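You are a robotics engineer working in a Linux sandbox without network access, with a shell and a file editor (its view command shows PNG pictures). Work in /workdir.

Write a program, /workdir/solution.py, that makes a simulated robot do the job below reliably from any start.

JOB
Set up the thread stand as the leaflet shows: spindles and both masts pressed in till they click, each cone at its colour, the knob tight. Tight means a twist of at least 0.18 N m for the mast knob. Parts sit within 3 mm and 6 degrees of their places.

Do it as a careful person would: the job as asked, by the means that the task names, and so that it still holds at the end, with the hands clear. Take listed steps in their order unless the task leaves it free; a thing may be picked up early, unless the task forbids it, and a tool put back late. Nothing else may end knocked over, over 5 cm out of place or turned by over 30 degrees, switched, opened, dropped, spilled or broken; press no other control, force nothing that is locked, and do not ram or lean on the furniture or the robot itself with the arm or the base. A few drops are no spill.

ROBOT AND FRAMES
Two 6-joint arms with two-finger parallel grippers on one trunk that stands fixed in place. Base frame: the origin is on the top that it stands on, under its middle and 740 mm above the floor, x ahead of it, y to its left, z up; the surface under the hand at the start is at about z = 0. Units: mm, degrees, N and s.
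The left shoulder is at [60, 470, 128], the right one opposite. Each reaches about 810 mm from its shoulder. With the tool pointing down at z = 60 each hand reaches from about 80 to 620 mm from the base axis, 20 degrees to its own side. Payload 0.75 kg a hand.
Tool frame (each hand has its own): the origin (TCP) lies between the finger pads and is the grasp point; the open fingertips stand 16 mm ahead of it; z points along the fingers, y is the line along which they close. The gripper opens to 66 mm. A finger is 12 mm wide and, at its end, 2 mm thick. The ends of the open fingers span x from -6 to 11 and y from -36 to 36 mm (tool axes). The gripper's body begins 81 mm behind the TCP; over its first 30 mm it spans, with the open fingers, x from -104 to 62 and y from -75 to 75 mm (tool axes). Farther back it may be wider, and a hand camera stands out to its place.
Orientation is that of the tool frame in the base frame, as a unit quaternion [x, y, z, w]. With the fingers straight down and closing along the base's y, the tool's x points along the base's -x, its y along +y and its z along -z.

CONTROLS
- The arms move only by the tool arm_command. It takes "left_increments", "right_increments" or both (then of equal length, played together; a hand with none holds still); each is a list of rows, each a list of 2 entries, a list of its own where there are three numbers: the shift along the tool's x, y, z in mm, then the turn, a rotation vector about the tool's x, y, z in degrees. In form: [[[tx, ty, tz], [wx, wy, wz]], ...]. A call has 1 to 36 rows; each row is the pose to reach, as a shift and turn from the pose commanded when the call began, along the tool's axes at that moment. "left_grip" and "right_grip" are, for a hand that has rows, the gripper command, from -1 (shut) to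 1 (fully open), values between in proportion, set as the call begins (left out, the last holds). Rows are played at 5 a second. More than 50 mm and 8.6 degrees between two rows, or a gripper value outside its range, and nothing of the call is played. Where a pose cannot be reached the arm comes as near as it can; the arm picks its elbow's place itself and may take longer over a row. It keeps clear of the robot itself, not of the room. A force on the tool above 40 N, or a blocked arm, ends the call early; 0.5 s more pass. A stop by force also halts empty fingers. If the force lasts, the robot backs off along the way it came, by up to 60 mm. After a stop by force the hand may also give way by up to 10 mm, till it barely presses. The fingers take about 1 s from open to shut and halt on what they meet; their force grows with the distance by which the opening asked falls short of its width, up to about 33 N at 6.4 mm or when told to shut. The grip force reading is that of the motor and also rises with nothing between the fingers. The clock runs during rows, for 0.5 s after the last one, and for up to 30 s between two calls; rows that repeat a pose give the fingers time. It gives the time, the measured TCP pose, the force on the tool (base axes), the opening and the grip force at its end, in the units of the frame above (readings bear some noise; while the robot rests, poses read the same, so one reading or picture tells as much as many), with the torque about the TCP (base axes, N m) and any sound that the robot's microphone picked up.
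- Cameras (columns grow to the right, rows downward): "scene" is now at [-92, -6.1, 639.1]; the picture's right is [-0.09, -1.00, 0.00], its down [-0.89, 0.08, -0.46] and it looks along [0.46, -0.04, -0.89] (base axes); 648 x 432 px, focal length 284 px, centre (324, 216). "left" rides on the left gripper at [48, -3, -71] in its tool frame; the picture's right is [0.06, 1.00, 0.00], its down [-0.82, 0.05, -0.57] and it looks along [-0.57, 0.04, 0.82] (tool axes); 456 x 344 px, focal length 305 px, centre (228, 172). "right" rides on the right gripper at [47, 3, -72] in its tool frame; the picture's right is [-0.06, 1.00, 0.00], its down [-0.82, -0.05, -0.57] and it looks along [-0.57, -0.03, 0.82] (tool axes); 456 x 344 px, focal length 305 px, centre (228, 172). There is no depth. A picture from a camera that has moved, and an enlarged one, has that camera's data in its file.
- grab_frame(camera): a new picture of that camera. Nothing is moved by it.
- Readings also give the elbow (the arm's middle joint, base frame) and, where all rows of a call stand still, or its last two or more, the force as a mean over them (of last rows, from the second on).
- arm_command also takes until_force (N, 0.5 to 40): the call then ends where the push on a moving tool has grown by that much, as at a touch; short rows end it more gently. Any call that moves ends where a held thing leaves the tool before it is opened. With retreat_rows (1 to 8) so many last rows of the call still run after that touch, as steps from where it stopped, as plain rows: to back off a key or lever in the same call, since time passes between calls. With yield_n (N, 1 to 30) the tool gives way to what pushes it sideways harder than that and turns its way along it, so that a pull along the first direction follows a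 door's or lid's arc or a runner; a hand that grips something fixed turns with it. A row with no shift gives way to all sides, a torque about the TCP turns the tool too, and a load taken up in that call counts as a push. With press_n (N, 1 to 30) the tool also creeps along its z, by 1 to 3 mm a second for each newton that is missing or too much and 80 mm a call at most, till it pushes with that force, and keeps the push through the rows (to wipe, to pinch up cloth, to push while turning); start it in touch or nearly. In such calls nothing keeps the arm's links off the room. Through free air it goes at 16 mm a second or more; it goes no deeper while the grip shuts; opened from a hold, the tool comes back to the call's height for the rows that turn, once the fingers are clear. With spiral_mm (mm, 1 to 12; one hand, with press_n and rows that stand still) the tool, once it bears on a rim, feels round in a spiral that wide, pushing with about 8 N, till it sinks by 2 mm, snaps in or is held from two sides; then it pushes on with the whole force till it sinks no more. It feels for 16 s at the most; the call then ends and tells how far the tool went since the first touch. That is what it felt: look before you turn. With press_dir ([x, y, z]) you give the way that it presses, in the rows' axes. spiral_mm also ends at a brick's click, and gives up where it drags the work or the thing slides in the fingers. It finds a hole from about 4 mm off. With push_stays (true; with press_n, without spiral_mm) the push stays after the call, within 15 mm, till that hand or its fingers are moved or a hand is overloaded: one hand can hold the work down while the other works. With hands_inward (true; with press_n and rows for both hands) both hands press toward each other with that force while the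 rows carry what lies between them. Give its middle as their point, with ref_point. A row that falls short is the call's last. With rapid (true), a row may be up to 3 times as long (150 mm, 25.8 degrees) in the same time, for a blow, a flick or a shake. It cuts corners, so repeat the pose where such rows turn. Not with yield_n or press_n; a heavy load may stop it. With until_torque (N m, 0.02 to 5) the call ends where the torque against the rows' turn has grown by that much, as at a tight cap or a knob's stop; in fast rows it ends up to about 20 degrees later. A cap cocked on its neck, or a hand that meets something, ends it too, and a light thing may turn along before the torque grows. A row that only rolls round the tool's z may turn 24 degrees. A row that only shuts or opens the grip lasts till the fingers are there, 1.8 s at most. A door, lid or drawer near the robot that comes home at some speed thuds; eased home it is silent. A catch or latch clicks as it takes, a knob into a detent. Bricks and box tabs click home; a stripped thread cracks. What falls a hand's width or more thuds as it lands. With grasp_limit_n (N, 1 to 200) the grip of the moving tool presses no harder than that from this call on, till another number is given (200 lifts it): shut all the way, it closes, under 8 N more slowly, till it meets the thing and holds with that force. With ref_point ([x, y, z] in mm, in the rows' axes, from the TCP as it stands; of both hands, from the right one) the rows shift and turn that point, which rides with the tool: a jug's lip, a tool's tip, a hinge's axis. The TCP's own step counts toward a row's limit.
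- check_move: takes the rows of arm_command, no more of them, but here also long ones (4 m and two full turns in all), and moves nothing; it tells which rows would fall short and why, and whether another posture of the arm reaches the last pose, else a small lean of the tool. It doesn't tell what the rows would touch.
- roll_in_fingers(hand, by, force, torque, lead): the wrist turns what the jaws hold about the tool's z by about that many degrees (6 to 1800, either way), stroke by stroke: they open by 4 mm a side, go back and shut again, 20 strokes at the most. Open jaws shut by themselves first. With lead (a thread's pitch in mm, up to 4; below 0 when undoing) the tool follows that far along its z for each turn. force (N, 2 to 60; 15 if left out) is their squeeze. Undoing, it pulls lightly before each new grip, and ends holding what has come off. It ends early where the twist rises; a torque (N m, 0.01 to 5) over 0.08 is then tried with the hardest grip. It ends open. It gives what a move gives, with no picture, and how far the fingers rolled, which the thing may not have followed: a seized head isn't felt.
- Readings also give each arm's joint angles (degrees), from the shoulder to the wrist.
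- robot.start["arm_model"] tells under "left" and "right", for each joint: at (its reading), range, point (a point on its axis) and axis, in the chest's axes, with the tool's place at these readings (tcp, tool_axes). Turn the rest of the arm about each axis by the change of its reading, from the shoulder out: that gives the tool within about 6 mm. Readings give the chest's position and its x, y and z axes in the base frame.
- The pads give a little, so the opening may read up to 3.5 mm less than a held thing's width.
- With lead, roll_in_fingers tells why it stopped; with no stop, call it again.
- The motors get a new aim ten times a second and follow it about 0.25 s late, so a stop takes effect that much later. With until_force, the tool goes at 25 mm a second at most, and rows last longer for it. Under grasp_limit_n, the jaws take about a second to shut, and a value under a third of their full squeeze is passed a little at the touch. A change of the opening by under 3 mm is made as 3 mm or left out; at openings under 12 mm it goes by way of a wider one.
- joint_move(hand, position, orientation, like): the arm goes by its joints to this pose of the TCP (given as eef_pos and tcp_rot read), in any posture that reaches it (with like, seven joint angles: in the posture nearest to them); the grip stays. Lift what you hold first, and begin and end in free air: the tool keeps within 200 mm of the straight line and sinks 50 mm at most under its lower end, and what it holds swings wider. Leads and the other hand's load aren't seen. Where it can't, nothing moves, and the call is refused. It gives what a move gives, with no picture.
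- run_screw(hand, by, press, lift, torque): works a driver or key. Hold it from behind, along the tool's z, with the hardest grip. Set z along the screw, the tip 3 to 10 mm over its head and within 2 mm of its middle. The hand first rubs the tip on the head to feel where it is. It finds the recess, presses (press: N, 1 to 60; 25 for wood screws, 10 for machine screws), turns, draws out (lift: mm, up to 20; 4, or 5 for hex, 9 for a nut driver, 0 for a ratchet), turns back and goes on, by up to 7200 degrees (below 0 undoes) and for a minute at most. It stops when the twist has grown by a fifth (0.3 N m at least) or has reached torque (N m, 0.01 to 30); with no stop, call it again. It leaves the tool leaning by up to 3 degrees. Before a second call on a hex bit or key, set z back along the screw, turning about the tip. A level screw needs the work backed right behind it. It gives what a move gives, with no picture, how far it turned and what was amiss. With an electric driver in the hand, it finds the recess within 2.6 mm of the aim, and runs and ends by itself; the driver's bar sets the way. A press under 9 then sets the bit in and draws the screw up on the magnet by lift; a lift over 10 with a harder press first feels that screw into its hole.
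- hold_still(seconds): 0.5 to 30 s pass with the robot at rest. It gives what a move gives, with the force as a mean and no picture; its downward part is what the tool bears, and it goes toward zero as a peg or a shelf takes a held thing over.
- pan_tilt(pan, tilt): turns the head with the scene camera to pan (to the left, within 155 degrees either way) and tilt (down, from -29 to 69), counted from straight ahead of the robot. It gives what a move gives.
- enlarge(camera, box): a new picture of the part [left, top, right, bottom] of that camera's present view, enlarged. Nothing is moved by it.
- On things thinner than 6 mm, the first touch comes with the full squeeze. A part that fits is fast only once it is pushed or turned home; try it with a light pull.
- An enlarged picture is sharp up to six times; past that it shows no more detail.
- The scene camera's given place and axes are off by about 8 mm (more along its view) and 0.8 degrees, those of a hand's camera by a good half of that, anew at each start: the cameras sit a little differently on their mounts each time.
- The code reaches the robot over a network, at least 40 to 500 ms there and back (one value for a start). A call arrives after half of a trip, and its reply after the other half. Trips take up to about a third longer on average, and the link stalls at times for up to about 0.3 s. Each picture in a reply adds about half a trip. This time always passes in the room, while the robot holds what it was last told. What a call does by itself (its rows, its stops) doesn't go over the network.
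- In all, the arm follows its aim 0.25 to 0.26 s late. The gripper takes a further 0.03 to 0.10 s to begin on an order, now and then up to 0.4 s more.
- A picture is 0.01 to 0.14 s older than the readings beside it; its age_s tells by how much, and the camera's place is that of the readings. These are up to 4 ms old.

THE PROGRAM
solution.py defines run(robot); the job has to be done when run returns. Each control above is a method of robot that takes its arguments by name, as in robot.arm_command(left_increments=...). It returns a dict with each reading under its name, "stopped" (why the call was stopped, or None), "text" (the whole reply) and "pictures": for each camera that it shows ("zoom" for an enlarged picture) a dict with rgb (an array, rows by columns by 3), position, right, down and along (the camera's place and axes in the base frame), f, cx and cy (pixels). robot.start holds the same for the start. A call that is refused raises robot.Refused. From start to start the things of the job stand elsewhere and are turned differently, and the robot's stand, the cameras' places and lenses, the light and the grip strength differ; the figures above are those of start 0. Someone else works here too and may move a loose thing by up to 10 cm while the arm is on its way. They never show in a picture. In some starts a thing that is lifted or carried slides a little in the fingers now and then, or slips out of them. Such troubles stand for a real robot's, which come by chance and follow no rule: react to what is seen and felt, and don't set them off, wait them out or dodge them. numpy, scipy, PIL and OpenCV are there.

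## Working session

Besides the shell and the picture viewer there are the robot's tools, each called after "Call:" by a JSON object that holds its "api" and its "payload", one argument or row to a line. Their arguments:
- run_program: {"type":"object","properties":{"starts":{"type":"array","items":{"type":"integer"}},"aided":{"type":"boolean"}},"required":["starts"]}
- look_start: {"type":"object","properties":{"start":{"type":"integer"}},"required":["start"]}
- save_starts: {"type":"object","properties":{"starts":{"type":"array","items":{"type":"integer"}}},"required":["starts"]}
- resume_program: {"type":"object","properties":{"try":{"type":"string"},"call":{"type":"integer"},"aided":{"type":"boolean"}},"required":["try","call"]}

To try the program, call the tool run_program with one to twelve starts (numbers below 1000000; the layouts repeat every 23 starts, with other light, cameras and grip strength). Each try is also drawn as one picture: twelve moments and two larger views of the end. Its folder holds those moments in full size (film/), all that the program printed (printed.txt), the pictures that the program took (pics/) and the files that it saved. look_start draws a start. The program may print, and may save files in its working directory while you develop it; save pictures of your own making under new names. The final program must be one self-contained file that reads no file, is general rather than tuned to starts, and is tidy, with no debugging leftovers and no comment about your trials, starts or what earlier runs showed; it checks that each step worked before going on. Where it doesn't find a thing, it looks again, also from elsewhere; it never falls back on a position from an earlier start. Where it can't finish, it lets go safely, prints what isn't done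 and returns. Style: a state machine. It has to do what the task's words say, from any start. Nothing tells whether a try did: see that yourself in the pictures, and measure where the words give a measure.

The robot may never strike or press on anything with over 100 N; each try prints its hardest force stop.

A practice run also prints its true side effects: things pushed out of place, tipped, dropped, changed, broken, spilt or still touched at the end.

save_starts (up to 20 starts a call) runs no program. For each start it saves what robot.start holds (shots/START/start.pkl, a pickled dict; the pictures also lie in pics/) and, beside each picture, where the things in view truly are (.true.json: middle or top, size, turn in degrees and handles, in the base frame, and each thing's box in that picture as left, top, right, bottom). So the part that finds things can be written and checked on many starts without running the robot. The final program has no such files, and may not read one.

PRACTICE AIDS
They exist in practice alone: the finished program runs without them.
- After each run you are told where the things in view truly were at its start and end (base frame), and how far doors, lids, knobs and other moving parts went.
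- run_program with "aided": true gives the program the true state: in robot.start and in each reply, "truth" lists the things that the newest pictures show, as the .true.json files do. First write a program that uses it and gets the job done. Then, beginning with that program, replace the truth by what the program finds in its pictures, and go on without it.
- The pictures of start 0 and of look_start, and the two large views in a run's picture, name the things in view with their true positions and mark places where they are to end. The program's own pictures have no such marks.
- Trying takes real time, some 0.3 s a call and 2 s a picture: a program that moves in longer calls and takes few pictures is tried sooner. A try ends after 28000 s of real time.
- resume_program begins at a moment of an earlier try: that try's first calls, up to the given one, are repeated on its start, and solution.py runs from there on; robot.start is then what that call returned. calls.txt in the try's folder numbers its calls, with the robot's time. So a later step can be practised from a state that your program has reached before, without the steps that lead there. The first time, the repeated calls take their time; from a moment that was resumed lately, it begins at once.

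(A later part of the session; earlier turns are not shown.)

```bash
cd /workdir && ls && wc -l src/*.py solution.py && ls runs | tail -30
```

```text
build.py
cal.pkl
cal2.pkl
dm.py
e1.py
ed.py
exp
geo.py
h0.txt
h9.txt
mk2.py
mk_set.py
mont.py
mounts.pkl
off.py
ov.py
pics
pnp.pkl
pnp2.pkl
runs
sb.py
sets
sets2
shots
sim_a.txt
sim_b.txt
sl.py
solution.py
src
src_bak10
src_bak11
src_bak12
src_bak13
src_bak14
src_bak7
src_bak8
src_bak9
start0
t1.py
t2.py
t_base.py
t_c.py
t_cal.py
t_cal2.py
t_chg.py
t_chk.py
t_chk2.py
t_chk3.py
t_chk4.py
t_chk5.py
t_chk6.py
t_col.py
t_cone.py
t_drops.py
t_edge.py
t_edge2.py
t_fall.py
t_fall2.py
t_fin.py
t_free.py
t_fric.py
t_geo.py
t_geo2.py
t_grip.py
t_h2.py
t_h3.py
t_h4.py
t_h5.py
t_held.py
t_held2.py
t_hit.py
t_hole.py
t_hunt.py
t_id.py
t_kin.py
t_lean.py
t_list.py
t_near.py
t_off.py
t_ov.py
t_plan.py
t_res.py
t_rev.py
t_route.py
t_sight.py
t_sim.py
t_st.py
t_sur.py
t_top.py
t_tr.py
t_tr2.py
t_tr3.py
t_tr4.py
t_tr5.py
t_tr6.py
t_up.py
t_upq.py
t_wall.py
t_why.py
t_wr.py
t_z.py
tl.py
u1.txt
u2.txt
unused.py
view
worlds.pkl
worlds_old.pkl
   196 src/a_core.py
   305 src/b_fit.py
   279 src/c_shapes.py
    81 src/d_rig.py
   242 src/e_arm.py
   401 src/f_world.py
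   585 src/g_plan.py
   590 src/h_job.py
    36 src/i_dev.py
    15 src/kin0.py
    77 src/v0.py
    39 src/xlib.py
  2715 solution.py
  5561 total
052_start149
053_start152
053_start153
053_start154
053_start155
053_start156
053_start157
053_start158
053_start159
053_start160
053_start161
053_start162
053_start163
054_start1
054_start2
054_start3
054_start4
055_start158
056_start164
056_start165
056_start166
056_start167
056_start168
056_start169
056_start170
056_start171
056_start172
056_start173
056_start174
056_start175
```

```bash
cd /workdir && sed -n 1,420p src/h_job.py
```

```text
# ---------------------------------------------------------------- the state machine

WIGGLES = [(0, 0, 0), (1.3, 0, 3), (-1.3, 0, -3), (0, 1.3, 0), (0, -1.3, 0)]   # mm, mm and degrees
HEAD_POSES = [(0, 62), (10, 58), (-10, 58)]                                     # pan and tilt, in degrees
TIGHT = 0.23                                                                    # N m, a margin over what the job asks


class Job:
    """Each state does one step, checks that it worked, and returns the next state.

    begin -> survey -> calibrate -> choose, which leads to one of these, and they back to it:
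        make_room <-> haul                  slide the base within reach
        pick -> place, replan, inspect      carry a part to its place, or out of the way
        press, tighten                      make it fast
        hunt, review, tip_over              deal with a part that has moved or fallen
    A setback leads to recover -> survey, too many of them to give_up or let_go. The last state is finish.
    """

    MOST_STEPS = 400
    MOST_SETBACKS = 9   # without another part getting home in between

    def __init__(self, robot):
        self.rig, self.world = Rig(robot), World()
        self.head_poses = itertools.cycle(HEAD_POSES)
        self.overview = None        # the latest picture of the whole table
        self.was_short = False      # whether a part was missing in it
        self.complete = None        # the last picture before it with no part missing
        self.lost_at = None         # where a part was last known to be
        self.hunts = 0              # how many have been in vain
        self.calibrated_at = None   # the base's pose when the arms were last calibrated on it
        self.base_goal = None       # where the base is being slid to
        self.pull = self.carry = None
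        self.held = None            # the pose of the carried part in the tool's frame
        self.doubtful = None        # a part that may or may not be in its place on the stand
        self.guessed = []           # where the part that is being hunted may be
        self.busy = None            # the hand that set out last
        self.hopeless = False       # whether there have been too many setbacks to go on

    def run(self, state):
        setbacks, ways_out = [], iter([self.recover, self.recover, self.let_go])
        for step in itertools.count():
            if step == self.MOST_STEPS:
                self.hopeless, state = True, self.recover
            dump(self, state)  #DEV
            try:
                state = state()
            except SETBACKS as setback:
                if not isinstance(setback, Setback): import traceback; log("CRASH", traceback.format_exc()); print("CRASH")  #DEV
                print(f"{state.__name__}: {setback}")
                log("SETBACK", state.__name__, setback)  #DEV
                setbacks.append(sum(t.home for t in self.world.fitted))
                if self.busy:
                    self.world.shunned = self.world.shunned[-3:] + [self.rig.arms[self.busy].pose()]
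                self.hopeless |= setbacks.count(setbacks[-1]) >= self.MOST_SETBACKS
                state = next(ways_out, None) if self.hopeless else self.recover
            if state is None:
                break
        pickle.dump(TRACE, open("trace.pkl", "wb"))  #DEV
        self.report()

    # ------------------------------------------------------------ states

    def begin(self):
        self.turn_head()
        for hand, arm in self.rig.arms.items():
            arm.swing(PARK[hand], 66)
        return self.survey

    def survey(self):
        self.look_over()
        if self.calibrated_at is None:
            return self.calibrate
        has_moved = effort(self.calibrated_at, self.world.base.pose) > 30
        return self.calibrate if has_moved and not self.world.fitted else self.choose

    def calibrate(self):
        calibration, world = self.rig.calibration, self.world
        calibration.base_has_moved(world.base.pose)
        calibration.add(self.overview, Fit([self.overview], base_shape, world.base.pose, spread(5, 12, DEG, 0.03)))
        for arm in self.rig.arms.values():
            self.calibrate_arm(arm, thorough=self.calibrated_at is None)
        log("calibration", calibration.residuals, calibration.x[-3:], *[calibration.offsets(h) / DEG for h in HANDS], *[calibration.x[calibration.MOUNT[h]][:3] for h in HANDS])  #DEV
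        self.overview.pose = calibration.camera("scene", self.overview.reported)
        self.calibrated_at = calibration.base()
        world.wall_distance = None
        world.survey(self.overview)
        return self.choose

    def choose(self):
        world, self.guessed = self.world, []
        if self.held is not None:
            return self.replan
        if self.doubtful:
            return self.inspect
        unfinished = next((t for t in world.fitted if not t.home), None)
        if unfinished:
            return self.tighten if unfinished.kind is KNOB else self.press
        if due(world) is None:
            return self.finish
        parts = [t for t in world.racked() + world.loose if t.kind is due(world)]
        if not parts or (world.missing() and not self.hunts):
            return self.hunt if self.hunts < 3 else self.give_up
        if any(thing.suspect for thing in parts):
            return self.review
        if any(t.kind is BAR and not is_upright(t.pose) for t in world.loose):
            return self.tip_over
        if due(world) in (SPINDLE, HOLDER) and (self.base_goal is not None or not workable(world.base.pose, 14)):
            return self.make_room
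        self.carry = (None if world.fitted else plan_clearing(world)) or plan_fitting(world, parts)
        return self.pick

    def hunt(self):
        """Looks for a missing part, which may have fallen over or onto something."""
        self.look_over()
        for thing in self.world.missing()[:1]:
            if not any(self.examine(guess, 0.6 - 0.08 * self.hunts) for guess in self.guesses(thing)):
                self.hunts += 1
                raise Setback(f"the {thing} is nowhere to be seen")
        self.hunts = 0
        return self.choose

    def review(self):
        """Has a close look at a part that may have rolled on, or that a hand did not find as the overview shows it."""
        thing = next(t for t in self.world.loose if t.suspect and t.kind is due(self.world))
        thing.suspect, self.lost_at = False, thing.middle()
        if not self.examine(thing) and not thing.is_astray():
            self.world.put(thing)
        return self.choose

    def tip_over(self):
        """Lays the guide bar flat after it has fallen onto its edge."""
        bar = next(t for t in self.world.loose if t.kind is BAR)
        hand, (above, hold, lifted, leant, away) = plan_tipping(bar, self.world.obstacles(bar))
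        arm = self.rig.arms[hand]
        self.travel(arm, above, 30)
        self.world.forget(bar)
        self.lost_at = bar.middle()
        arm.ease(hold, (14, 4, 0), -hold[:3, 2])
        self.grip(arm, bar, BAR.height)
        arm.glide(lifted, leant, step=8)
        arm.set_opening(28)
        arm.glide(away, step=8)
        self.lost_at = apply(leant, TIPS)
        return self.survey

    def make_room(self):
        """Plans the next pull on the base, or first clears a part out of its way."""
        move = None if self.base_goal is None else Move(self.world, self.base_goal)
        if move is None or move.pulls is None:
            move = plan_move(self.world)
        self.base_goal = move.goal if move.pulls else None
        if not move.pulls:
            return self.survey
        if not move.in_the_way:
            self.pull = move.pulls[0]
            return self.haul
        for thing in move.in_the_way:
            self.carry = plan_set_aside(self.world, thing, move.end, move.swept())
            if self.carry:
                return self.pick
        raise Setback(f"there is no room to set the {move.in_the_way[0]} aside")

    def haul(self):
        pull, base, arm = self.pull, self.world.base, self.rig.arms[self.pull.hand]
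        self.travel(arm, backed(base.pose @ pull.grip, 45), 66)
        self.sight_base(self.look(arm, base), 8)
        poses = [base.pose @ inv(pull.poses[0]) @ B @ pull.grip for B in pull.poses]
        arm.ease(poses[0], (24, 14, 0), -poses[0][:3, 2])
        self.grip(arm, base, 2 * SEAT_RADIUS)
        way = (poses[-1] - poses[0])[:3, 3] / gap(poses[-1], poses[0])
        arm.haul(poses[1:], way * (10 + 8 * abs(way @ base.pose[:3, 0])) + UP * 4)
        uncovered = footprint(base.pose, BASE.solids, 15)
        reached = min(poses, key=lambda T: gap(T, arm.pose()))
        astray = (apply(arm.pose(), PAD) - apply(reached, PAD)) * (1, 1, 0)
        self.world.move_base(shifted(reached @ inv(pull.grip), astray))
        self.world.bare |= uncovered
        arm.set_opening(66)
        arm.glide(backed(arm.pose(), 55))
        self.sight_base(self.look(arm, base), 20, about=apply(arm.pose(), PAD))
        return self.make_room

    def pick(self):
        carry, thing = self.carry, self.carry.thing
        kind, arm, at = thing.kind, self.rig.arms[carry.hand], thing.pose @ flat(0, 0, carry.pick_spin)
        log("pick", thing, thing.pose[:3, 3], "lean %.0f" % (lean_of(at) / DEG), "to", carry.seat, carry.goal[:3, 3], "lean %.0f" % (lean_of(carry.goal) / DEG), carry.hand, "tilt %.0f %.0f" % (carry.pick_tilt / DEG, carry.tilt / DEG), "cost %.1f" % carry.cost)  #DEV

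        def tool(back=0.0):
            return backed(grasp(at, kind, 0, carry.pick_tilt), back)
        self.travel(arm, tool(stand_off(kind)), wide_for(kind))
        at = self.sight_part(arm, thing, at, 14)
        arm.glide(tool(stand_off(kind) - 10), tool(9), step=10)
        at = self.sight_part(arm, thing, at, 4)
        arm.ease(tool(), (4, 0), -arm.pose()[:3, 2])
        arm.settle(tool(), 1.5)
        if kind in CLICK_IN and at[2, 2] < 0.5 and thing.middle()[2] < 12:
            arm.feel_down(6)    # a thin rod lying on the table is held well only with the fingertips right down
        if arm.touches():
            arm.relax()
        self.grip(arm, thing, kind.width)
        x, _, z = apply(holding(kind, 0, carry.pick_tilt) @ inv(arm.pose()) @ at, UP * kind.grip) - UP * kind.grip
        log("      held", twist(holding(kind, 0, carry.pick_tilt) @ inv(arm.pose()) @ at) / np.r_[1, 1, 1, DEG, DEG, DEG])  #DEV
        self.held = inv(holding(kind, 0, carry.tilt)) @ pose((x, 0, z))
        self.world.take(thing)
        arm.glide(shifted(arm.pose(), UP * carry.rise_at_pick()), step=6)
        return self.place

    def place(self):
        carry, thing = self.carry, self.carry.thing
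        kind, arm, clicks = thing.kind, self.rig.arms[carry.hand], self.rig.clicks

        def target(rise=0.0):
            goal = carry.goal if carry.seat is None else seated(kind, self.world.base.pose, carry.seat)
            return shifted(goal @ flat(0, 0, carry.place_spin) @ inv(self.held), UP * rise)
        self.travel(arm, target(carry.rise_at_goal()))
        for _ in range(5):
            view = self.look(arm, self.world.base)
            if is_upright(thing.pose):
                self.sight_held(arm, view)
            if carry.seat is not None:
                self.sight_base(view, 3)
            if gap(arm.pose(), target()) < 10 and arm.pose()[2, 3] > target(carry.depth() + 6)[2, 3]:
                short = self.lower(arm, target(), carry.depth())
                if self.rig.clicks > clicks or short < (kind.drop if carry.depth() else 25):
                    break
                arm.glide(shifted(arm.pose(), UP * (carry.rise_at_goal() - short)), step=8)
            else:
                arm.glide(target(carry.rise_at_goal()), step=6)
        else:
            raise Setback(f"the {thing} does not go into its place")
        arm.relax()
        thing.pose, thing.seat, thing.slot = target() @ self.held, carry.seat, carry.slot
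        thing.home = carry.seat is not None and self.rig.clicks > clicks
        self.carry, self.held, self.doubtful = None, None, None if carry.seat is None else thing
        self.world.put(thing)
        arm.set_opening(wide_for(kind))
        arm.glide(backed(arm.pose(), stand_off(kind) - 8), step=10)
        if self.doubtful and self.is_in_place(arm, thing):
            self.accept(thing)
        if not is_upright(carry.goal) and not self.examine(thing):
            self.lost_at = thing.middle()
            raise Setback(f"the {thing} has rolled away")
        return self.choose

    def replan(self):
        """Finds another way to set down the part in hand: where it was going, else where it came from."""
        carry, thing = self.carry, self.carry.thing
        if carry.seat is not None:
            carry.goal = seated(thing.kind, self.world.base.pose, carry.seat)
        carry.tries += 1
        if carry.tries > 2 or not carry.plan_placing(self.world.obstacles()):
            self.carry = plan_putting_down(self.world, carry)
        return self.place

    def inspect(self):
        """Looks at the place where the doubtful part should be."""
        thing = self.doubtful
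        thing.pose = seated(thing.kind, self.world.base.pose, thing.seat)
        for hand, T in plan_inspection(thing, self.world.obstacles(thing)):
            self.travel(self.rig.arms[hand], T, 66)
            if self.is_in_place(self.rig.arms[hand], thing):
                self.accept(thing)
                return self.choose
        self.world.fitted = [t for t in self.world.fitted if t is not thing]
        self.doubtful = None
        raise Setback(f"the {thing} is not in its place")

    def press(self):
        thing = next(t for t in self.world.fitted if not t.home)

        def top():
            return apply(seated(thing.kind, self.world.base.pose, thing.seat), UP * (thing.kind.height + 1))
        hand, T = plan_press(top(), self.world.obstacles(thing), self.busy)
        log("press", thing, hand)  #DEV
        arm, planned, fresh = self.rig.arms[hand], top(), hand != self.busy
        self.travel(arm, shifted(T, UP * 14), 0)
        if fresh:
            self.sight_base(self.look(arm, self.world.base), 3)
        T = shifted(T, top() - planned)
        arm.ease(T, (8, 3))
        arm.settle(shifted(T, UP * 3))
        thing.home = arm.press()
        firm = abs(arm.pose()[2, 3] - T[2, 3] + 1) < 4
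        arm.glide(shifted(T, UP * 16), step=6)
        thing.presses += firm
        thing.home |= thing.presses > 1     # it stays put under the hardest push, so it has clicked before
        if not thing.home:
            self.doubtful = thing
            raise Setback(f"the {thing} did not click")
        return self.choose

    def tighten(self):
        knob = self.doubtful = self.world.fitted[-1]
        hand = min(HANDS, key=lambda hand: norm(knob.pose[:3, 3] - SHOULDER[hand]))
        arm, out = self.rig.arms[hand], knob.pose[:3, 3] - SHOULDER[hand]
        self.travel(arm, tool_down(knob.pose[:3, 3] + UP * 38, np.arctan2(out[1], out[0])), 46)
        knob.pose = self.sight_part(arm, knob, knob.pose, 4)
        hold = np.r_[knob.pose[:2, 3], KNOB.seat + 18.5]
        for stroke in range(14):
            arm.roll(-150 * DEG, 23 * DEG)
            if stroke == 0:
                arm.ease(tool_down(hold, heading_of(arm.pose())), (8, 3, 0))
            arm.settle(tool_down(hold, heading_of(arm.pose())), 1.8)
            self.grip(arm, knob, KNOB.width)
            if stroke == 0:
                arm.bear_down(4)    # until the thread has taken, the knob could be lifted off
            if arm.roll(150 * DEG, 12 * DEG, until_torque=0.15):
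                knob.home = arm.wring(TIGHT + 0.05) >= TIGHT
            elif stroke == 0:
                arm.relax()
            arm.set_opening(44)
            if knob.home:
                self.doubtful = None
                arm.glide(shifted(arm.pose(), UP * 22), step=8)
                return self.choose
        raise Setback("the knob does not come tight")

    def recover(self):
        """Draws the busy hand out of trouble; it keeps a part that it still holds."""
        if self.busy is None:
            return self.finish if self.hopeless else self.survey
        arm, carry = self.rig.arms[self.busy], self.carry
        arm.relax()
        if self.held is None and carry:
            self.carry, self.lost_at = None, carry.thing.middle()
            self.world.forget(carry.thing)
        elif self.held is not None and arm.opening() < 0.7 * carry.thing.kind.width:
            self.held = self.carry = self.world.carried = None
            self.lost_at = arm.pose()[:3, 3] * (1, 1, 0)
            if carry.seat is not None and gap(arm.pose(), carry.goal) < 90:
                self.doubtful = Thing(carry.thing.kind, carry.goal, carry.thing.colour, seat=carry.seat)
        if self.held is not None:
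            rise = carry.goal[2, 3] + carry.rise_at_goal() - (arm.pose() @ self.held)[2, 3]
            if rise > 3 and gap(arm.pose() @ self.held, carry.goal) < 30:
                arm.glide(shifted(arm.pose(), UP * rise), step=8)
        else:
            arm.set_opening(min(max(arm.opening() + 16, 30), 66))
            if clearance(arm.hand, arm.pose(), arm.opening(), self.obstacles()) < 12:
                self.back_off(arm)
        return self.give_up if self.hopeless else self.survey

    def give_up(self):
        """Sets down what is in hand and parks."""
        if self.held is not None:
            self.carry = plan_putting_down(self.world, self.carry)
            self.place()
        return self.finish

    def let_go(self):
        """The last resort: lowers the part in hand onto whatever is below it and opens the fingers."""
        if self.held is not None:
            arm = self.rig.arms[self.carry.hand]
            arm.feel_down(apply(arm.pose() @ self.held, self.carry.thing.kind.skin)[:, 2].min())
            arm.set_opening(wide_for(self.carry.thing.kind))
            self.held = None
            self.back_off(arm)
        return self.finish

    def finish(self):
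        for arm in self.rig.arms.values():
            self.park(arm)
        return None

    def report(self):
        undone = [f"{len(seats_for(kind)) - done} x {kind.name}" for kind in ORDER
                  if (done := sum(t.kind is kind and t.home for t in self.world.fitted)) < len(seats_for(kind))]
        print("Not done: " + ", ".join(undone) if undone else "The thread stand is set up.")

    # ------------------------------------------------------------ moving

    def obstacles(self):
        """The obstacles for a way, with a part taken to be wherever it may be."""
        maybe = self.guessed + [self.doubtful] * bool(self.doubtful)
        return Obstacles(self.world.things() + maybe, self.world.wall_distance)

    def park(self, arm):
        if effort(arm.pose(), PARK[arm.hand]) > 40:
            self.travel(arm, PARK[arm.hand], parking=True)

    def travel(self, arm, T, opening=None, parking=False, margin=16.0):
        """Takes a hand to T by a clear way, with the other one parked."""
        if not parking:
            self.park(next(other for other in self.rig.arms.values() if other is not arm))
        carrying = self.held is not None and arm.hand == self.carry.hand
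        load = apply(self.held, self.carry.thing.kind.skin) if carrying else None
        widest = max(arm.opening(), opening or 0)
        self.busy = arm.hand
        route = find_route(arm.hand, arm.pose(), T, widest, self.obstacles(), load, margin)
        arm.glide(*route, step=28 if carrying else 36, opening=opening)

    def back_off(self, arm):
        ways = [backed(arm.pose(), by) for by in (45, 30, 15)] + [shifted(arm.pose(), UP * by) for by in (30, 15)]
        arm.glide(next((T for T in ways if joint_margin(inverse(arm.hand, T)) > -5 * DEG), arm.pose()), step=10)

    def grip(self, arm, thing, width):
        if abs(arm.set_opening(0) - width + 1) > 3.5:
            raise Setback(f"the fingers did not get hold of the {thing}")

    def lower(self, arm, T, depth):
        """Lowers the held part into its place, wiggling it if it sticks; tells how far it stays short of T."""
        clicks = self.rig.clicks
        arm.ease(T, (depth + 9, depth + 3))
        arm.settle(shifted(T, UP * (depth + 3)))
        kind, wiggles, about = self.carry.thing.kind, list(WIGGLES) if depth else [], T @ self.held
        for _ in range(16):
            short, sticks = arm.pose()[2, 3] - T[2, 3], arm.force()[2] > arm.TOUCH
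            if self.rig.clicks > clicks or short < (kind.drop - 1 if sticks else 0.7) or (sticks and not wiggles):
                break
            if sticks:
                x, y, yaw = wiggles.pop(0)
                S = about @ flat(x, y, yaw * DEG * bool(kind.sides)) @ inv(self.held)
                arm.glide(shifted(S, UP * (short - 4)), step=6)
            else:
                arm.ease(T, [-0.5 if short < 9 else max(short - (7 if short > depth else 22), 5)])
        return arm.pose()[2, 3] - T[2, 3]

    def accept(self, thing):
        """Books a part as being in its place; one that has to click or be tightened is not home yet."""
        self.doubtful, thing.home = None, thing.home or thing.kind not in CLICK_IN + (KNOB,)
```

```bash
cd /workdir && sed -n 420,600p src/h_job.py; cat src/i_dev.py
```

```text
        self.doubtful, thing.home = None, thing.home or thing.kind not in CLICK_IN + (KNOB,)
        if thing not in self.world.fitted:
            self.world.put(thing)

    # ------------------------------------------------------------ looking

    def look(self, arm, at):
        view = arm.look(spare=0 if self.held is None else 6)
        for thing in self.world.things():
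            if not thing.same(at):
                thing.hide_in(view)
        return view

    def turn_head(self):
        pan, tilt = next(self.head_poses)
        self.rig.call("pan_tilt", pan=pan, tilt=tilt)
        self.overview = self.complete = None

    def look_over(self):
        """Surveys the table with the hands out of the way; if that fails, the head turns for the next go."""
        for arm in self.rig.arms.values():
            self.park(arm)
        if self.overview and not self.was_short:
            self.complete = self.overview
        self.overview = self.rig.overview()
        try:
            self.world.survey(self.overview)
        except Setback:
            self.turn_head()
            raise
        self.was_short = bool(self.world.missing())
        for thing in self.world.loose:
            where_lost = self.lost_at is not None and norm((thing.middle() - self.lost_at)[:2]) < 30
            thing.suspect = where_lost or not is_upright(thing.pose)

    def looks_at(self, point, count, distances):
        """Views of a point from the hand that is nearest to it."""
        for hand in sorted(HANDS, key=lambda hand: norm(point - SHOULDER[hand])):
            poses = plan_looks(hand, [point], self.obstacles(), count, 25, distances)
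            for T in poses:
                self.travel(self.rig.arms[hand], T, 66)
                yield self.rig.arms[hand].look()
            if poses:
                return

    def outlooks(self):
        """Views to hunt in, each with an earlier one to compare it with: the overview, then the hands' views."""
        for arm in self.rig.arms.values():
            arm.hide_in(self.overview)
        yield from ((self.overview, earlier) for earlier in dict.fromkeys([self.complete, None]))
        start = self.world.base.middle() if self.lost_at is None else self.lost_at
        points = [np.array([x, y, 0.0]) for x in (130, 370, 600) for y in (-420, -140, 140, 420)]
        for point in [start] + sorted(points, key=lambda point: norm(point - start)):
            yield from ((view, None) for view in self.looks_at(point, 1 + (point is start), (250, 330)))

    def guesses(self, thing):
        """Where a missing part may be: in a hole under where it was lost, then view by view, and no place twice."""
        self.guessed = [Thing(thing.kind, mouth @ pose(-UP * depth)) for mouth, depth in self.world.holes(thing.kind)]
        tried = [t for t in self.guessed if self.lost_at is not None and gap(t.pose, pose(self.lost_at)) < 20]
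        yield from tried
        for view, earlier in self.outlooks():
            fresh = [guess for guess in self.world.hunt(view, thing, earlier)
                     if all(norm(guess.middle() - t.middle()) > 25 for t in tried)][:3]
            tried += fresh
            self.guessed += fresh
            yield from fresh

    def examine(self, thing, least=0.45):
        """Finds a loose part's pose from close by, from three sides; forgets the part if it is not there."""
        world, middle = self.world, thing.middle()
        world.forget(thing)
        world.put(thing)
        views = list(self.looks_at(middle, 3, 150 + thing.kind.height / 4 + np.array([0, 40])))
        world.forget(thing)
        for view in views:
            world.hide_in(view)
        fit = views and identify(views, thing.kind, middle, world.holes(thing.kind))
        if fit: [note("examine_" + thing.kind.name.split()[-1], view, fit.shape, thing.pose, fit) for view in views]  #DEV
        if not fit or fit.quality < least or fit.count < 25:
            return False
        thing.pose = levelled(thing.kind, fit.pose)
        world.put(thing)
        return True

    def calibrate_arm(self, arm, thorough):
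        calibration, base, views = self.rig.calibration, self.world.base, []
        targets = apply(base.pose, [(x, 0, SEAT_TOP) for x in (-110, -50, 0, 50, 110)])
        for T in plan_looks(arm.hand, targets, self.world.obstacles(), 7 if thorough else 3, 35):
            self.travel(arm, T, 66, margin=32)
            view = self.look(arm, base)
            swing = np.array([0, 0, 0, 11, 11, 9]) * DEG * (1 if thorough else 0.3)
            guess = search(view, base_shape, base.pose, swing, about=view.pose, step=5)[0][0]
            fit = Fit([view], base_shape, guess, spread(10, 15, 3 * DEG, 3 * DEG), reaches=(16, 12, 8, 5, 3, 2, 2))
            note("calib", view, base_shape, base.pose, fit)  #DEV
            views.append(view)
            if fit.quality > 0.55 and fit.count > 60:
                calibration.add(view, fit)
                self.world.move_base(calibration.base())
        if thorough:
            view = views[0]
            view.rgb, view.blurred, view.pose = np.max([v.rgb for v in views], 0), {}, calibration.mount(arm.hand)
            view.cover[:] = -np.inf
            guess = search(view, open_fingers_shape, np.eye(4), (9, 9, 9, 0, 0, 0), step=4)[0][0]
            fit = Fit([view], open_fingers_shape, guess, spread(3, 3, 0.5 * DEG, 0.5 * DEG))
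            note("fingers", view, open_fingers_shape, np.eye(4), fit)  #DEV
            if fit.quality > 0.5:
                calibration.add(view, fit, of_base=False)
                self.world.move_base(calibration.base())

    def sight_base(self, view, span, about=None):
        base = self.world.base
        if len(outline_in(view, base_shape, base.pose)[0]) < 30:
            return
        pivot = base.pose if about is None else pose((*about[:2], 0))
        fit = locate(view, base_shape, base.pose, (span, span, 0, 0, 0, span * 0.008 * (about is not None)),
                     spread(min(span, 5), yaw=min(span, 5) / 200), pivot)
        note("base", view, base_shape, base.pose, fit)  #DEV
        if fit.quality < 0.45:
            raise Setback("the base is not where it was")
        self.world.move_base(fit.pose)

    def sight_part(self, arm, thing, at, span):
        """The pose of a part that stands within span of at, as the hand's camera sees it."""
        if not is_upright(at):
            return at
        kind, view = thing.kind, self.look(arm, thing)
        yaw = span * {BAR: 0.004, MAST: 0.005, EXTENSION: 0.025}.get(kind, 0)
        loose = spread(3, kind.width / 12, 0.3 * DEG, yaw, kind.grip)
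        fit = locate(view, kind.shape, at, (span, span, 0, 0, 0, yaw), loose)
        note(kind.name.split()[-1], view, kind.shape, at, fit)  #DEV
        if kind is KNOB and fit.quality > 0.3 and has_hole(view, fit.pose @ UPTURNED):
            thing.pose, self.carry = fit.pose @ UPTURNED, None
            raise Setback("the knob is upside down")
        if fit.quality < (0.42 if span > 4 else 0.3):
            raise Setback(f"the {thing} is not where it was")
        return levelled(kind, fit.pose)

    def is_in_place(self, arm, thing):
        kind, view = thing.kind, self.look(arm, thing)
        fit = locate(view, kind.shape, thing.pose, (3, 3, 0, 0, 0, 0), spread(2, 2, DEG, 0.03 * bool(kind.sides)))
        note("placed_" + kind.name.split()[-1], view, kind.shape, thing.pose, fit)  #DEV
        return fit.quality > 0.42 and abs(fit.pose[2, 3] - thing.pose[2, 3]) < (8 if kind is KNOB else 4)

    def sight_held(self, arm, view):
        """Finds how the part sits in the fingers: as before, or slid along them."""
        kind, before = self.carry.thing.kind, arm.pose() @ self.held

        def fit_from(x, z, slack):
            guess = before @ pose((x, 0, z + kind.grip), rot_y(0.4 * DEG * x)) @ pose(-UP * kind.grip)
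            pitch = 4 * DEG if kind is BAR else (0.8 + 0.8 * slack) * DEG
            loose = spread((slack, 0.6), slack, (0.7 * DEG, pitch), 0.01 * bool(kind.sides), kind.grip)
            fit = Fit([view], kind.shape, guess, loose, reaches=(8, 5, 3, 3))
            x, _, z = apply(inv(before) @ fit.pose, UP * kind.grip) - UP * kind.grip
            fit.quality -= 0.25 * abs(x) / kind.width + 0.015 * max(z, 0)   # it is likelier to have slid down
            return fit
        fit = fit_from(0, 0, 0.9)
        if fit.quality < 0.82:
            across, down = int(kind.width / 13), min(kind.height - kind.grip + 4, 34)
            slides = itertools.product(4.5 * np.arange(-across, across + 1), np.arange(6.5, -down, -2.5))
            slid = max((fit_from(x, z, 1.5) for x, z in slides), key=lambda fit: fit.quality)
            fit = slid if slid.quality > fit.quality + 0.1 else fit
        note("held_" + kind.name.split()[-1], view, kind.shape, before, fit)  #DEV
        if fit.quality > 0.42:
            self.held = inv(arm.pose()) @ fit.pose
        view.hide(apply(arm.pose() @ self.held, kind.skin))


def run(robot):
    if resume(robot): return  #DEV
    job = Job(robot)
    job.run(job.begin)
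import os, pickle  #DEV
TRACE = []  #DEV
KINDS = {k.name: k for k in ORDER + (BASE, RACK)}  #DEV
class _P(pickle.Pickler):  #DEV
    def persistent_id(self, o): return ("kind", o.name) if isinstance(o, Kind) else ("obj", type(o).__name__, o.__dict__, id(o)) if type(o).__name__ in ("Thing", "World", "Carry", "Pull", "Calibration") else None  #DEV
class _U(pickle.Unpickler):  #DEV
    memo_ = None  #DEV
    def persistent_load(self, p):  #DEV
        if p[0] == "kind": return KINDS[p[1]]  #DEV
        self.memo_ = self.memo_ or {}  #DEV
        if p[3] not in self.memo_: o = object.__new__(globals()[p[1]]); o.__dict__.update(p[2]); self.memo_[p[3]] = o  #DEV
        return self.memo_[p[3]]  #DEV
def dump(job, state):  #DEV
    n = getattr(job.rig, "calls", 0); log("== #%d %s t=%.0f" % (n, state.__name__, job.rig.reading["time"]))  #DEV
    if state.__name__ in ("choose", "make_room", "calibrate"): return  #DEV
    os.makedirs("st", exist_ok=True); pickle.dump(TRACE, open("trace.pkl", "wb"))  #DEV
    d = {k: v for k, v in job.__dict__.items() if k not in ("rig", "overview", "complete", "head_poses")}  #DEV
    with open("st/%04d.pkl" % n, "wb") as f: _P(f).dump((state.__name__, d, job.rig.calibration, {h: a.aim for h, a in job.rig.arms.items()}, n))  #DEV
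def resume(robot):  #DEV
    if not os.path.exists("/workdir/resume.pkl") or robot.start["time"] == 0: return False  #DEV
    Calibration.__init__ = lambda *a: None; job = Job(robot)  #DEV
    name, d, job.rig.calibration, aims, job.rig.calls = _U(open("/workdir/resume.pkl", "rb")).load()  #DEV
    job.__dict__.update(d)  #DEV
    for h in HANDS: job.rig.arms[h].aim = aims[h]  #DEV
    job.run(getattr(job, name)); return True  #DEV
def note(tag, view, shape, guess, fit):  #DEV
    d = twist(inv(guess) @ fit.pose) / np.r_[1, 1, 1, DEG, DEG, DEG]  #DEV
    log("   #%d %s q=%.2f n=%d" % (view.number, tag, fit.quality, fit.count), "d", d.round(1), "at", fit.pose[:3, 3].round(1))  #DEV
    if LOG is None: return  #DEV
    os.makedirs("dbg", exist_ok=True); img = view.rgb.copy()  #DEV
    img[view.cover > 0] //= np.array([1, 1, 2], "u1")  #DEV
    for T, col in ((guess, (0, 255, 255)), (fit.pose, (255, 0, 0))):  #DEV
        for p in outline_in(view, shape, T)[1]: cv2.circle(img, (int((p[0] - .5) * 16), int((p[1] - .5) * 16)), 13, col, -1, cv2.LINE_AA, 4)  #DEV
    cv2.putText(img, "%d %s %.2f" % (view.number, tag, fit.quality), (4, 16), 0, .55, (255, 255, 0), 1)  #DEV
    cv2.imwrite("dbg/%04d_%s.jpg" % (view.number, tag), img[..., ::-1])  #DEV
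    np.savez_compressed("dbg/%04d_%s.npz" % (view.number, tag), pose=view.pose, cover=view.cover, guess=guess, fit=fit.pose, rgb=view.rgb, f=view.f, centre=view.centre)  #DEV
```

```bash
cd /workdir && cat src/e_arm.py
```

```text
# ---------------------------------------------------------------- the robot

class Rig:
    """The robot with its latest readings and its calibration."""

    def __init__(self, robot):
        self.robot, self.reading, self.clicks = robot, robot.start, 0
        self.calibration = Calibration(robot.start)
        self.arms = {hand: Arm(self, hand) for hand in HANDS}

    def call(self, control, **arguments):
        try:
            reply = getattr(self.robot, control)(**arguments)
        except self.robot.Refused as refusal:
            raise Setback(f"{control} was refused: {refusal}")
        if "left_eef_pos" in reply:
            self.reading = reply
        heard = str(reply.get("heard"))
        self.clicks += heard.count("snap") - heard.count("pop")     # a pop is a click undone
        self.calls = getattr(self, "calls", 0) + 1  #DEV
        more = [l for l in reply["text"].split("\n") if not l.startswith(("left_", "right_", "chest", "head", "time", "left joints", "right joints", "stops so far"))]  #DEV
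        if more and control not in ("grab_frame", "enlarge"): log("      #%d" % self.calls, control, more)  #DEV
        return reply

    def view(self, picture, camera):
        view = View(picture, camera)
        view.pose = self.calibration.camera(camera, view.reported)
        view.number = self.calls  #DEV
        return view

    def overview(self):
        """A sharp picture of the whole table, put together from six enlarged ones."""
        tiles = [[self.call("enlarge", camera="scene", box=[left, top, left + 216, top + 144])["pictures"]["zoom"]
                  for left in (0, 216, 432)] for top in (60, 204)]
        rgb = np.vstack([np.hstack([tile["rgb"] for tile in row]) for row in tiles])
        return self.view({**tiles[0][0], "rgb": rgb}, "scene")


class Arm:
    """Moves a hand to true poses, allowing for its joints' offsets, sag and friction."""

    STIFFNESS = np.array([200, 350, 350, 100, 150, 50]) * 1000.0    # of the joints, N mm per radian
    STICK = np.array([0.04, 0.12, 0.12, 0.15, 0.12, 0.15]) * DEG    # a joint is not reversed for less
    TOUCH = 5.5                                                     # a greater force is no noise

    def __init__(self, rig, hand):
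        self.rig, self.hand, self.joints = rig, hand, (None, None)
        self.resync(0)

    def read(self, what):
        return self.rig.reading[f"{self.hand}_{what}"]

    def read_joints(self):
        """The joint angles that agree best with both the joints' readings and the tool's."""
        if self.joints[0] is not self.rig.reading:
            q = np.delete(self.read("joint angles"), 2) * DEG * ((-1, 1, 1, -1, 1, -1) if self.hand == "left" else 1)
            weights = 1 / np.repeat([0.08, 0.06 * DEG], 3)
            J = jacobian(self.hand, q) * weights[:, None]
            misfit = difference(read_pose(self.rig.reading, self.hand), forward(self.hand, q)) * weights
            self.joints = self.rig.reading, q + np.linalg.solve(J.T @ J + np.eye(6) / (0.03 * DEG) ** 2, J.T @ misfit)
        return self.joints[1]

    def pose(self):
        return forward(self.hand, self.read_joints() + self.rig.calibration.offsets(self.hand))

    def opening(self):
        return self.read("gripper_width")

    def force(self):
        return np.array(self.read("wrist_force"))

    def touches(self):
        return norm(self.force()) > self.TOUCH

    def look(self, spare=0.0):
        """The hand camera's view with the fingers covered, but for so much more between them."""
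        view = self.rig.view(self.rig.call("grab_frame", camera=self.hand)["pictures"][self.hand], self.hand)
        for side in (-1, 1):
            view.hide(apply(self.pose(), finger_points(self.opening() + spare, side, back=-60)), margin=1.0)
        return view

    def hide_in(self, view):
        corner, elbow, wrist, T = links(self.hand, inverse(self.hand, self.pose()))
        joints = [SHOULDER[self.hand], corner, elbow, wrist]
        for ends in zip(joints, joints[1:]):
            view.hide(np.vstack([end + skin(rod(45, -40, 40)) for end in ends]))
        view.hide(apply(T, hand_points(66)), margin=12)

    def trailing(self):
        """For each joint, how far (-1 to 1) the aim has gone into the friction's dead band."""
        q = self.read_joints()
        sag, band = joint_friction(self.hand, q)
        return np.clip((self.aim - q - sag) / band, -1, 1)

    def aims(self, poses):
        """The joint aims that make the hand pass through these poses, and the last trailing."""
        q, trailing, aims = self.read_joints(), self.trailing(), []
        for T in poses:
            wanted = inverse(self.hand, T)
            if wanted is None:
                raise Setback("a pose is out of reach")
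            wanted = wanted - self.rig.calibration.offsets(self.hand)
            way = np.sign(wanted - q)
            moves = np.abs(wanted - q) > self.STICK * (1 - trailing * way) / 2
            q, trailing = np.where(moves, wanted, q), np.where(moves, way, trailing)
            sag, band = joint_friction(self.hand, q)
            aims.append(q + sag + band * trailing)
        return aims, trailing

    def lead(self, force):
        """How far the aim has to lead the joints for the hand to push with this force."""
        return force @ jacobian(self.hand, self.read_joints())[:3] / self.STIFFNESS

    def command(self, aims, opening=None, **options):
        """Plays joint aims in one call; tells why it was stopped, if it was."""
        to_start = inv(forward(self.hand, self.aim))
        rows = [twist(to_start @ forward(self.hand, aim)) for aim in aims]
        options[self.hand + "_increments"] = [[r[:3].tolist(), (r[3:] / DEG).tolist()] for r in rows]
        if opening is not None:
            options[self.hand + "_grip"] = float(np.clip(opening / 33 - 1, -1, 1))
        stopped = self.rig.call("arm_command", **options)["stopped"]
        TRACE.append((self.hand, self.aim, np.array(aims), self.read_joints(), self.read("wrist_force") + self.read("moment"), stopped, self.opening(), self.rig.calls))  #DEV
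        self.aim = self.read_joints() if stopped else aims[-1]
        return stopped

    def play(self, aims, opening=None):
        """Plays any number of joint aims, with more between them where a step is too long for a row."""
        rows = [self.aim]
        for aim in aims:
            step = twist(inv(forward(self.hand, rows[-1])) @ forward(self.hand, aim))
            n = int(max(norm(step[:3]) / 46, norm(step[3:]) / (8 * DEG))) + 1
            rows += list(np.linspace(rows[-1], aim, n + 1)[1:])
        for some in np.array_split(rows[1:] + rows[-1:], (len(rows) + 35) // 36):
            stopped = self.command(some, opening)
            if stopped:
                raise Setback(f"the {self.hand} arm was stopped: {stopped}")

    def resync(self, trailing):
        q = self.read_joints()
        sag, band = joint_friction(self.hand, q)
        self.aim = q + sag + band * trailing

    def glide(self, *route, step=15.0, opening=None):
        """Goes through the poses of a route in straight lines."""
        self.follow([T for A, B in zip((self.pose(), *route), route) for T in straight(A, B, step)], opening)
        if step < 15: log("      glide", self.pose()[:3, 3] - route[-1][:3, 3], (rotvec(self.pose() @ inv(route[-1])) / DEG).round(1), "z %.1f" % route[-1][2, 3], self.read("wrist_force"))  #DEV

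    def swing(self, T, opening=None):
        """Goes to T with every joint turning evenly."""
        count = int(effort(self.pose(), T) / 30) + 2
        joints = np.linspace(inverse(self.hand, self.pose()), inverse(self.hand, T), count)
        self.follow([forward(self.hand, q) for q in joints[1:]], opening)

    def follow(self, poses, opening=None):
        before = self.read_joints()
        aims, trailing = self.aims(poses)
        self.play(aims, opening)
        if not self.touches():
            went_along = (self.read_joints() - before) * trailing > 0.05 * DEG
            self.resync(np.where(went_along, trailing, self.trailing()))

    def ease(self, T, hops, back=UP):
        """Comes to T from one side in hops, each of which corrects the error of the one before."""
        for hop in hops:
            self.glide(shifted(T, back * hop), step=6)

    def settle(self, T, within=1.2):
        """Corrects what is left of the error at T, unless the hand touches something."""
        for allowed in np.array([1, 1, 1, 2, 2]) * within:
            if norm(difference(self.pose(), T)[:3] * (1, 1, 0.7)) > allowed and not self.touches():
                self.glide(T, step=6)

    def feel_down(self, most):
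        """Goes down in short hops until the hand touches something."""
        start = self.pose()
        for depth in np.arange(2, most + 1, 2):
            if not self.touches():
                self.glide(shifted(start, -UP * depth), step=6)

    def relax(self):
        """Takes the push off the hand where it stands."""
        q = self.read_joints()
        self.play(np.linspace(self.aim, q + joint_friction(self.hand, q)[0], 4)[1:])

    def bear_down(self, force):
        """Leans on what the hand holds, by this much more than the joints' friction takes up."""
        q, lead = self.read_joints(), self.lead(-UP * force)
        sag, band = joint_friction(self.hand, q)
        self.play(np.linspace(self.aim, q + sag + lead + band * np.clip(lead / (0.1 * DEG), -1, 1), 3)[1:])
        log("      bear", self.pose()[:3, 3], self.read("wrist_force"))  #DEV

    def set_opening(self, opening):
        self.play([self.aim] * 3, opening)
        log("      opening", opening, self.opening(), self.read("gripper_force"))  #DEV
        return self.opening()

    def press(self, forces=(12, 18, 23, 27, 31, 34, 36, 38, 39)):
        """Pushes down harder and harder until there is a click; tells whether there was."""
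        clicks, start = self.rig.clicks, self.pose()
        for force in forces:
            strayed = (self.pose() - start)[:3, 3]
            wanted = (self.force() - UP * force) * (0.4, 0.4, 1) - strayed * (1, 1, 0)
            aims = np.linspace(self.aim, self.aim + self.lead(wanted), 5)[[1, 2, 3, 4, 4, 4]]
            stopped = self.command(aims)
            log("      press", force, self.pose()[:3, 3] - start[:3, 3], "F", self.read("wrist_force"))  #DEV
            if stopped or self.rig.clicks > clicks or norm(self.pose()[:3, 3] - start[:3, 3]) > 14:
                break
        self.relax()
        return self.rig.clicks > clicks

    def haul(self, poses, force):
        """Passes through poses against about this force, leaning in by as much more as the hand lags.

        It ends early when what it holds begins to work out of the fingers.
        """
        aims, lean, opening = self.aims(poses)[0], self.lead(force), self.opening()
        for i in range(0, len(poses), 3):
            if self.opening() < opening - 0.5:
                break
            self.play([aim + lean for aim in aims[i:i + 3]])
            lean += 0.7 * (inverse(self.hand, poses[i:i + 3][-1]) - inverse(self.hand, self.pose()))
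            log("      haul", self.pose()[:3, 3] - poses[i:i + 3][-1][:3, 3], lean / DEG, self.read("wrist_force"), self.opening())  #DEV
        self.relax()

    def roll(self, to, step, **options):
        """Turns the last joint alone; tells why it was stopped, if it was."""
        end = np.r_[self.aim[:5], to]
        stopped = self.command(np.linspace(self.aim, end, int(abs(to - self.aim[5]) / step) + 2)[1:], **options)
        self.aim = np.r_[end[:5], self.aim[5]]
        log("      roll", (self.read_joints()[5] / DEG).round(1), "lag %.1f" % ((self.aim[5] - self.read_joints()[5]) / DEG), self.pose()[:3, 3], "F", self.read("wrist_force"), "M", self.read("moment"), self.opening())  #DEV
        return stopped

    def wring(self, torque):
        """Turns the last joint on by degrees until it twists this hard; tells the most that it did."""
        twists = [0.0]
        while len(twists) < 14 and twists[-1] < torque:
            self.roll(self.aim[5] + DEG, DEG)
            twists.append(self.read("moment")[2])
        self.relax()
        return max(twists)
```

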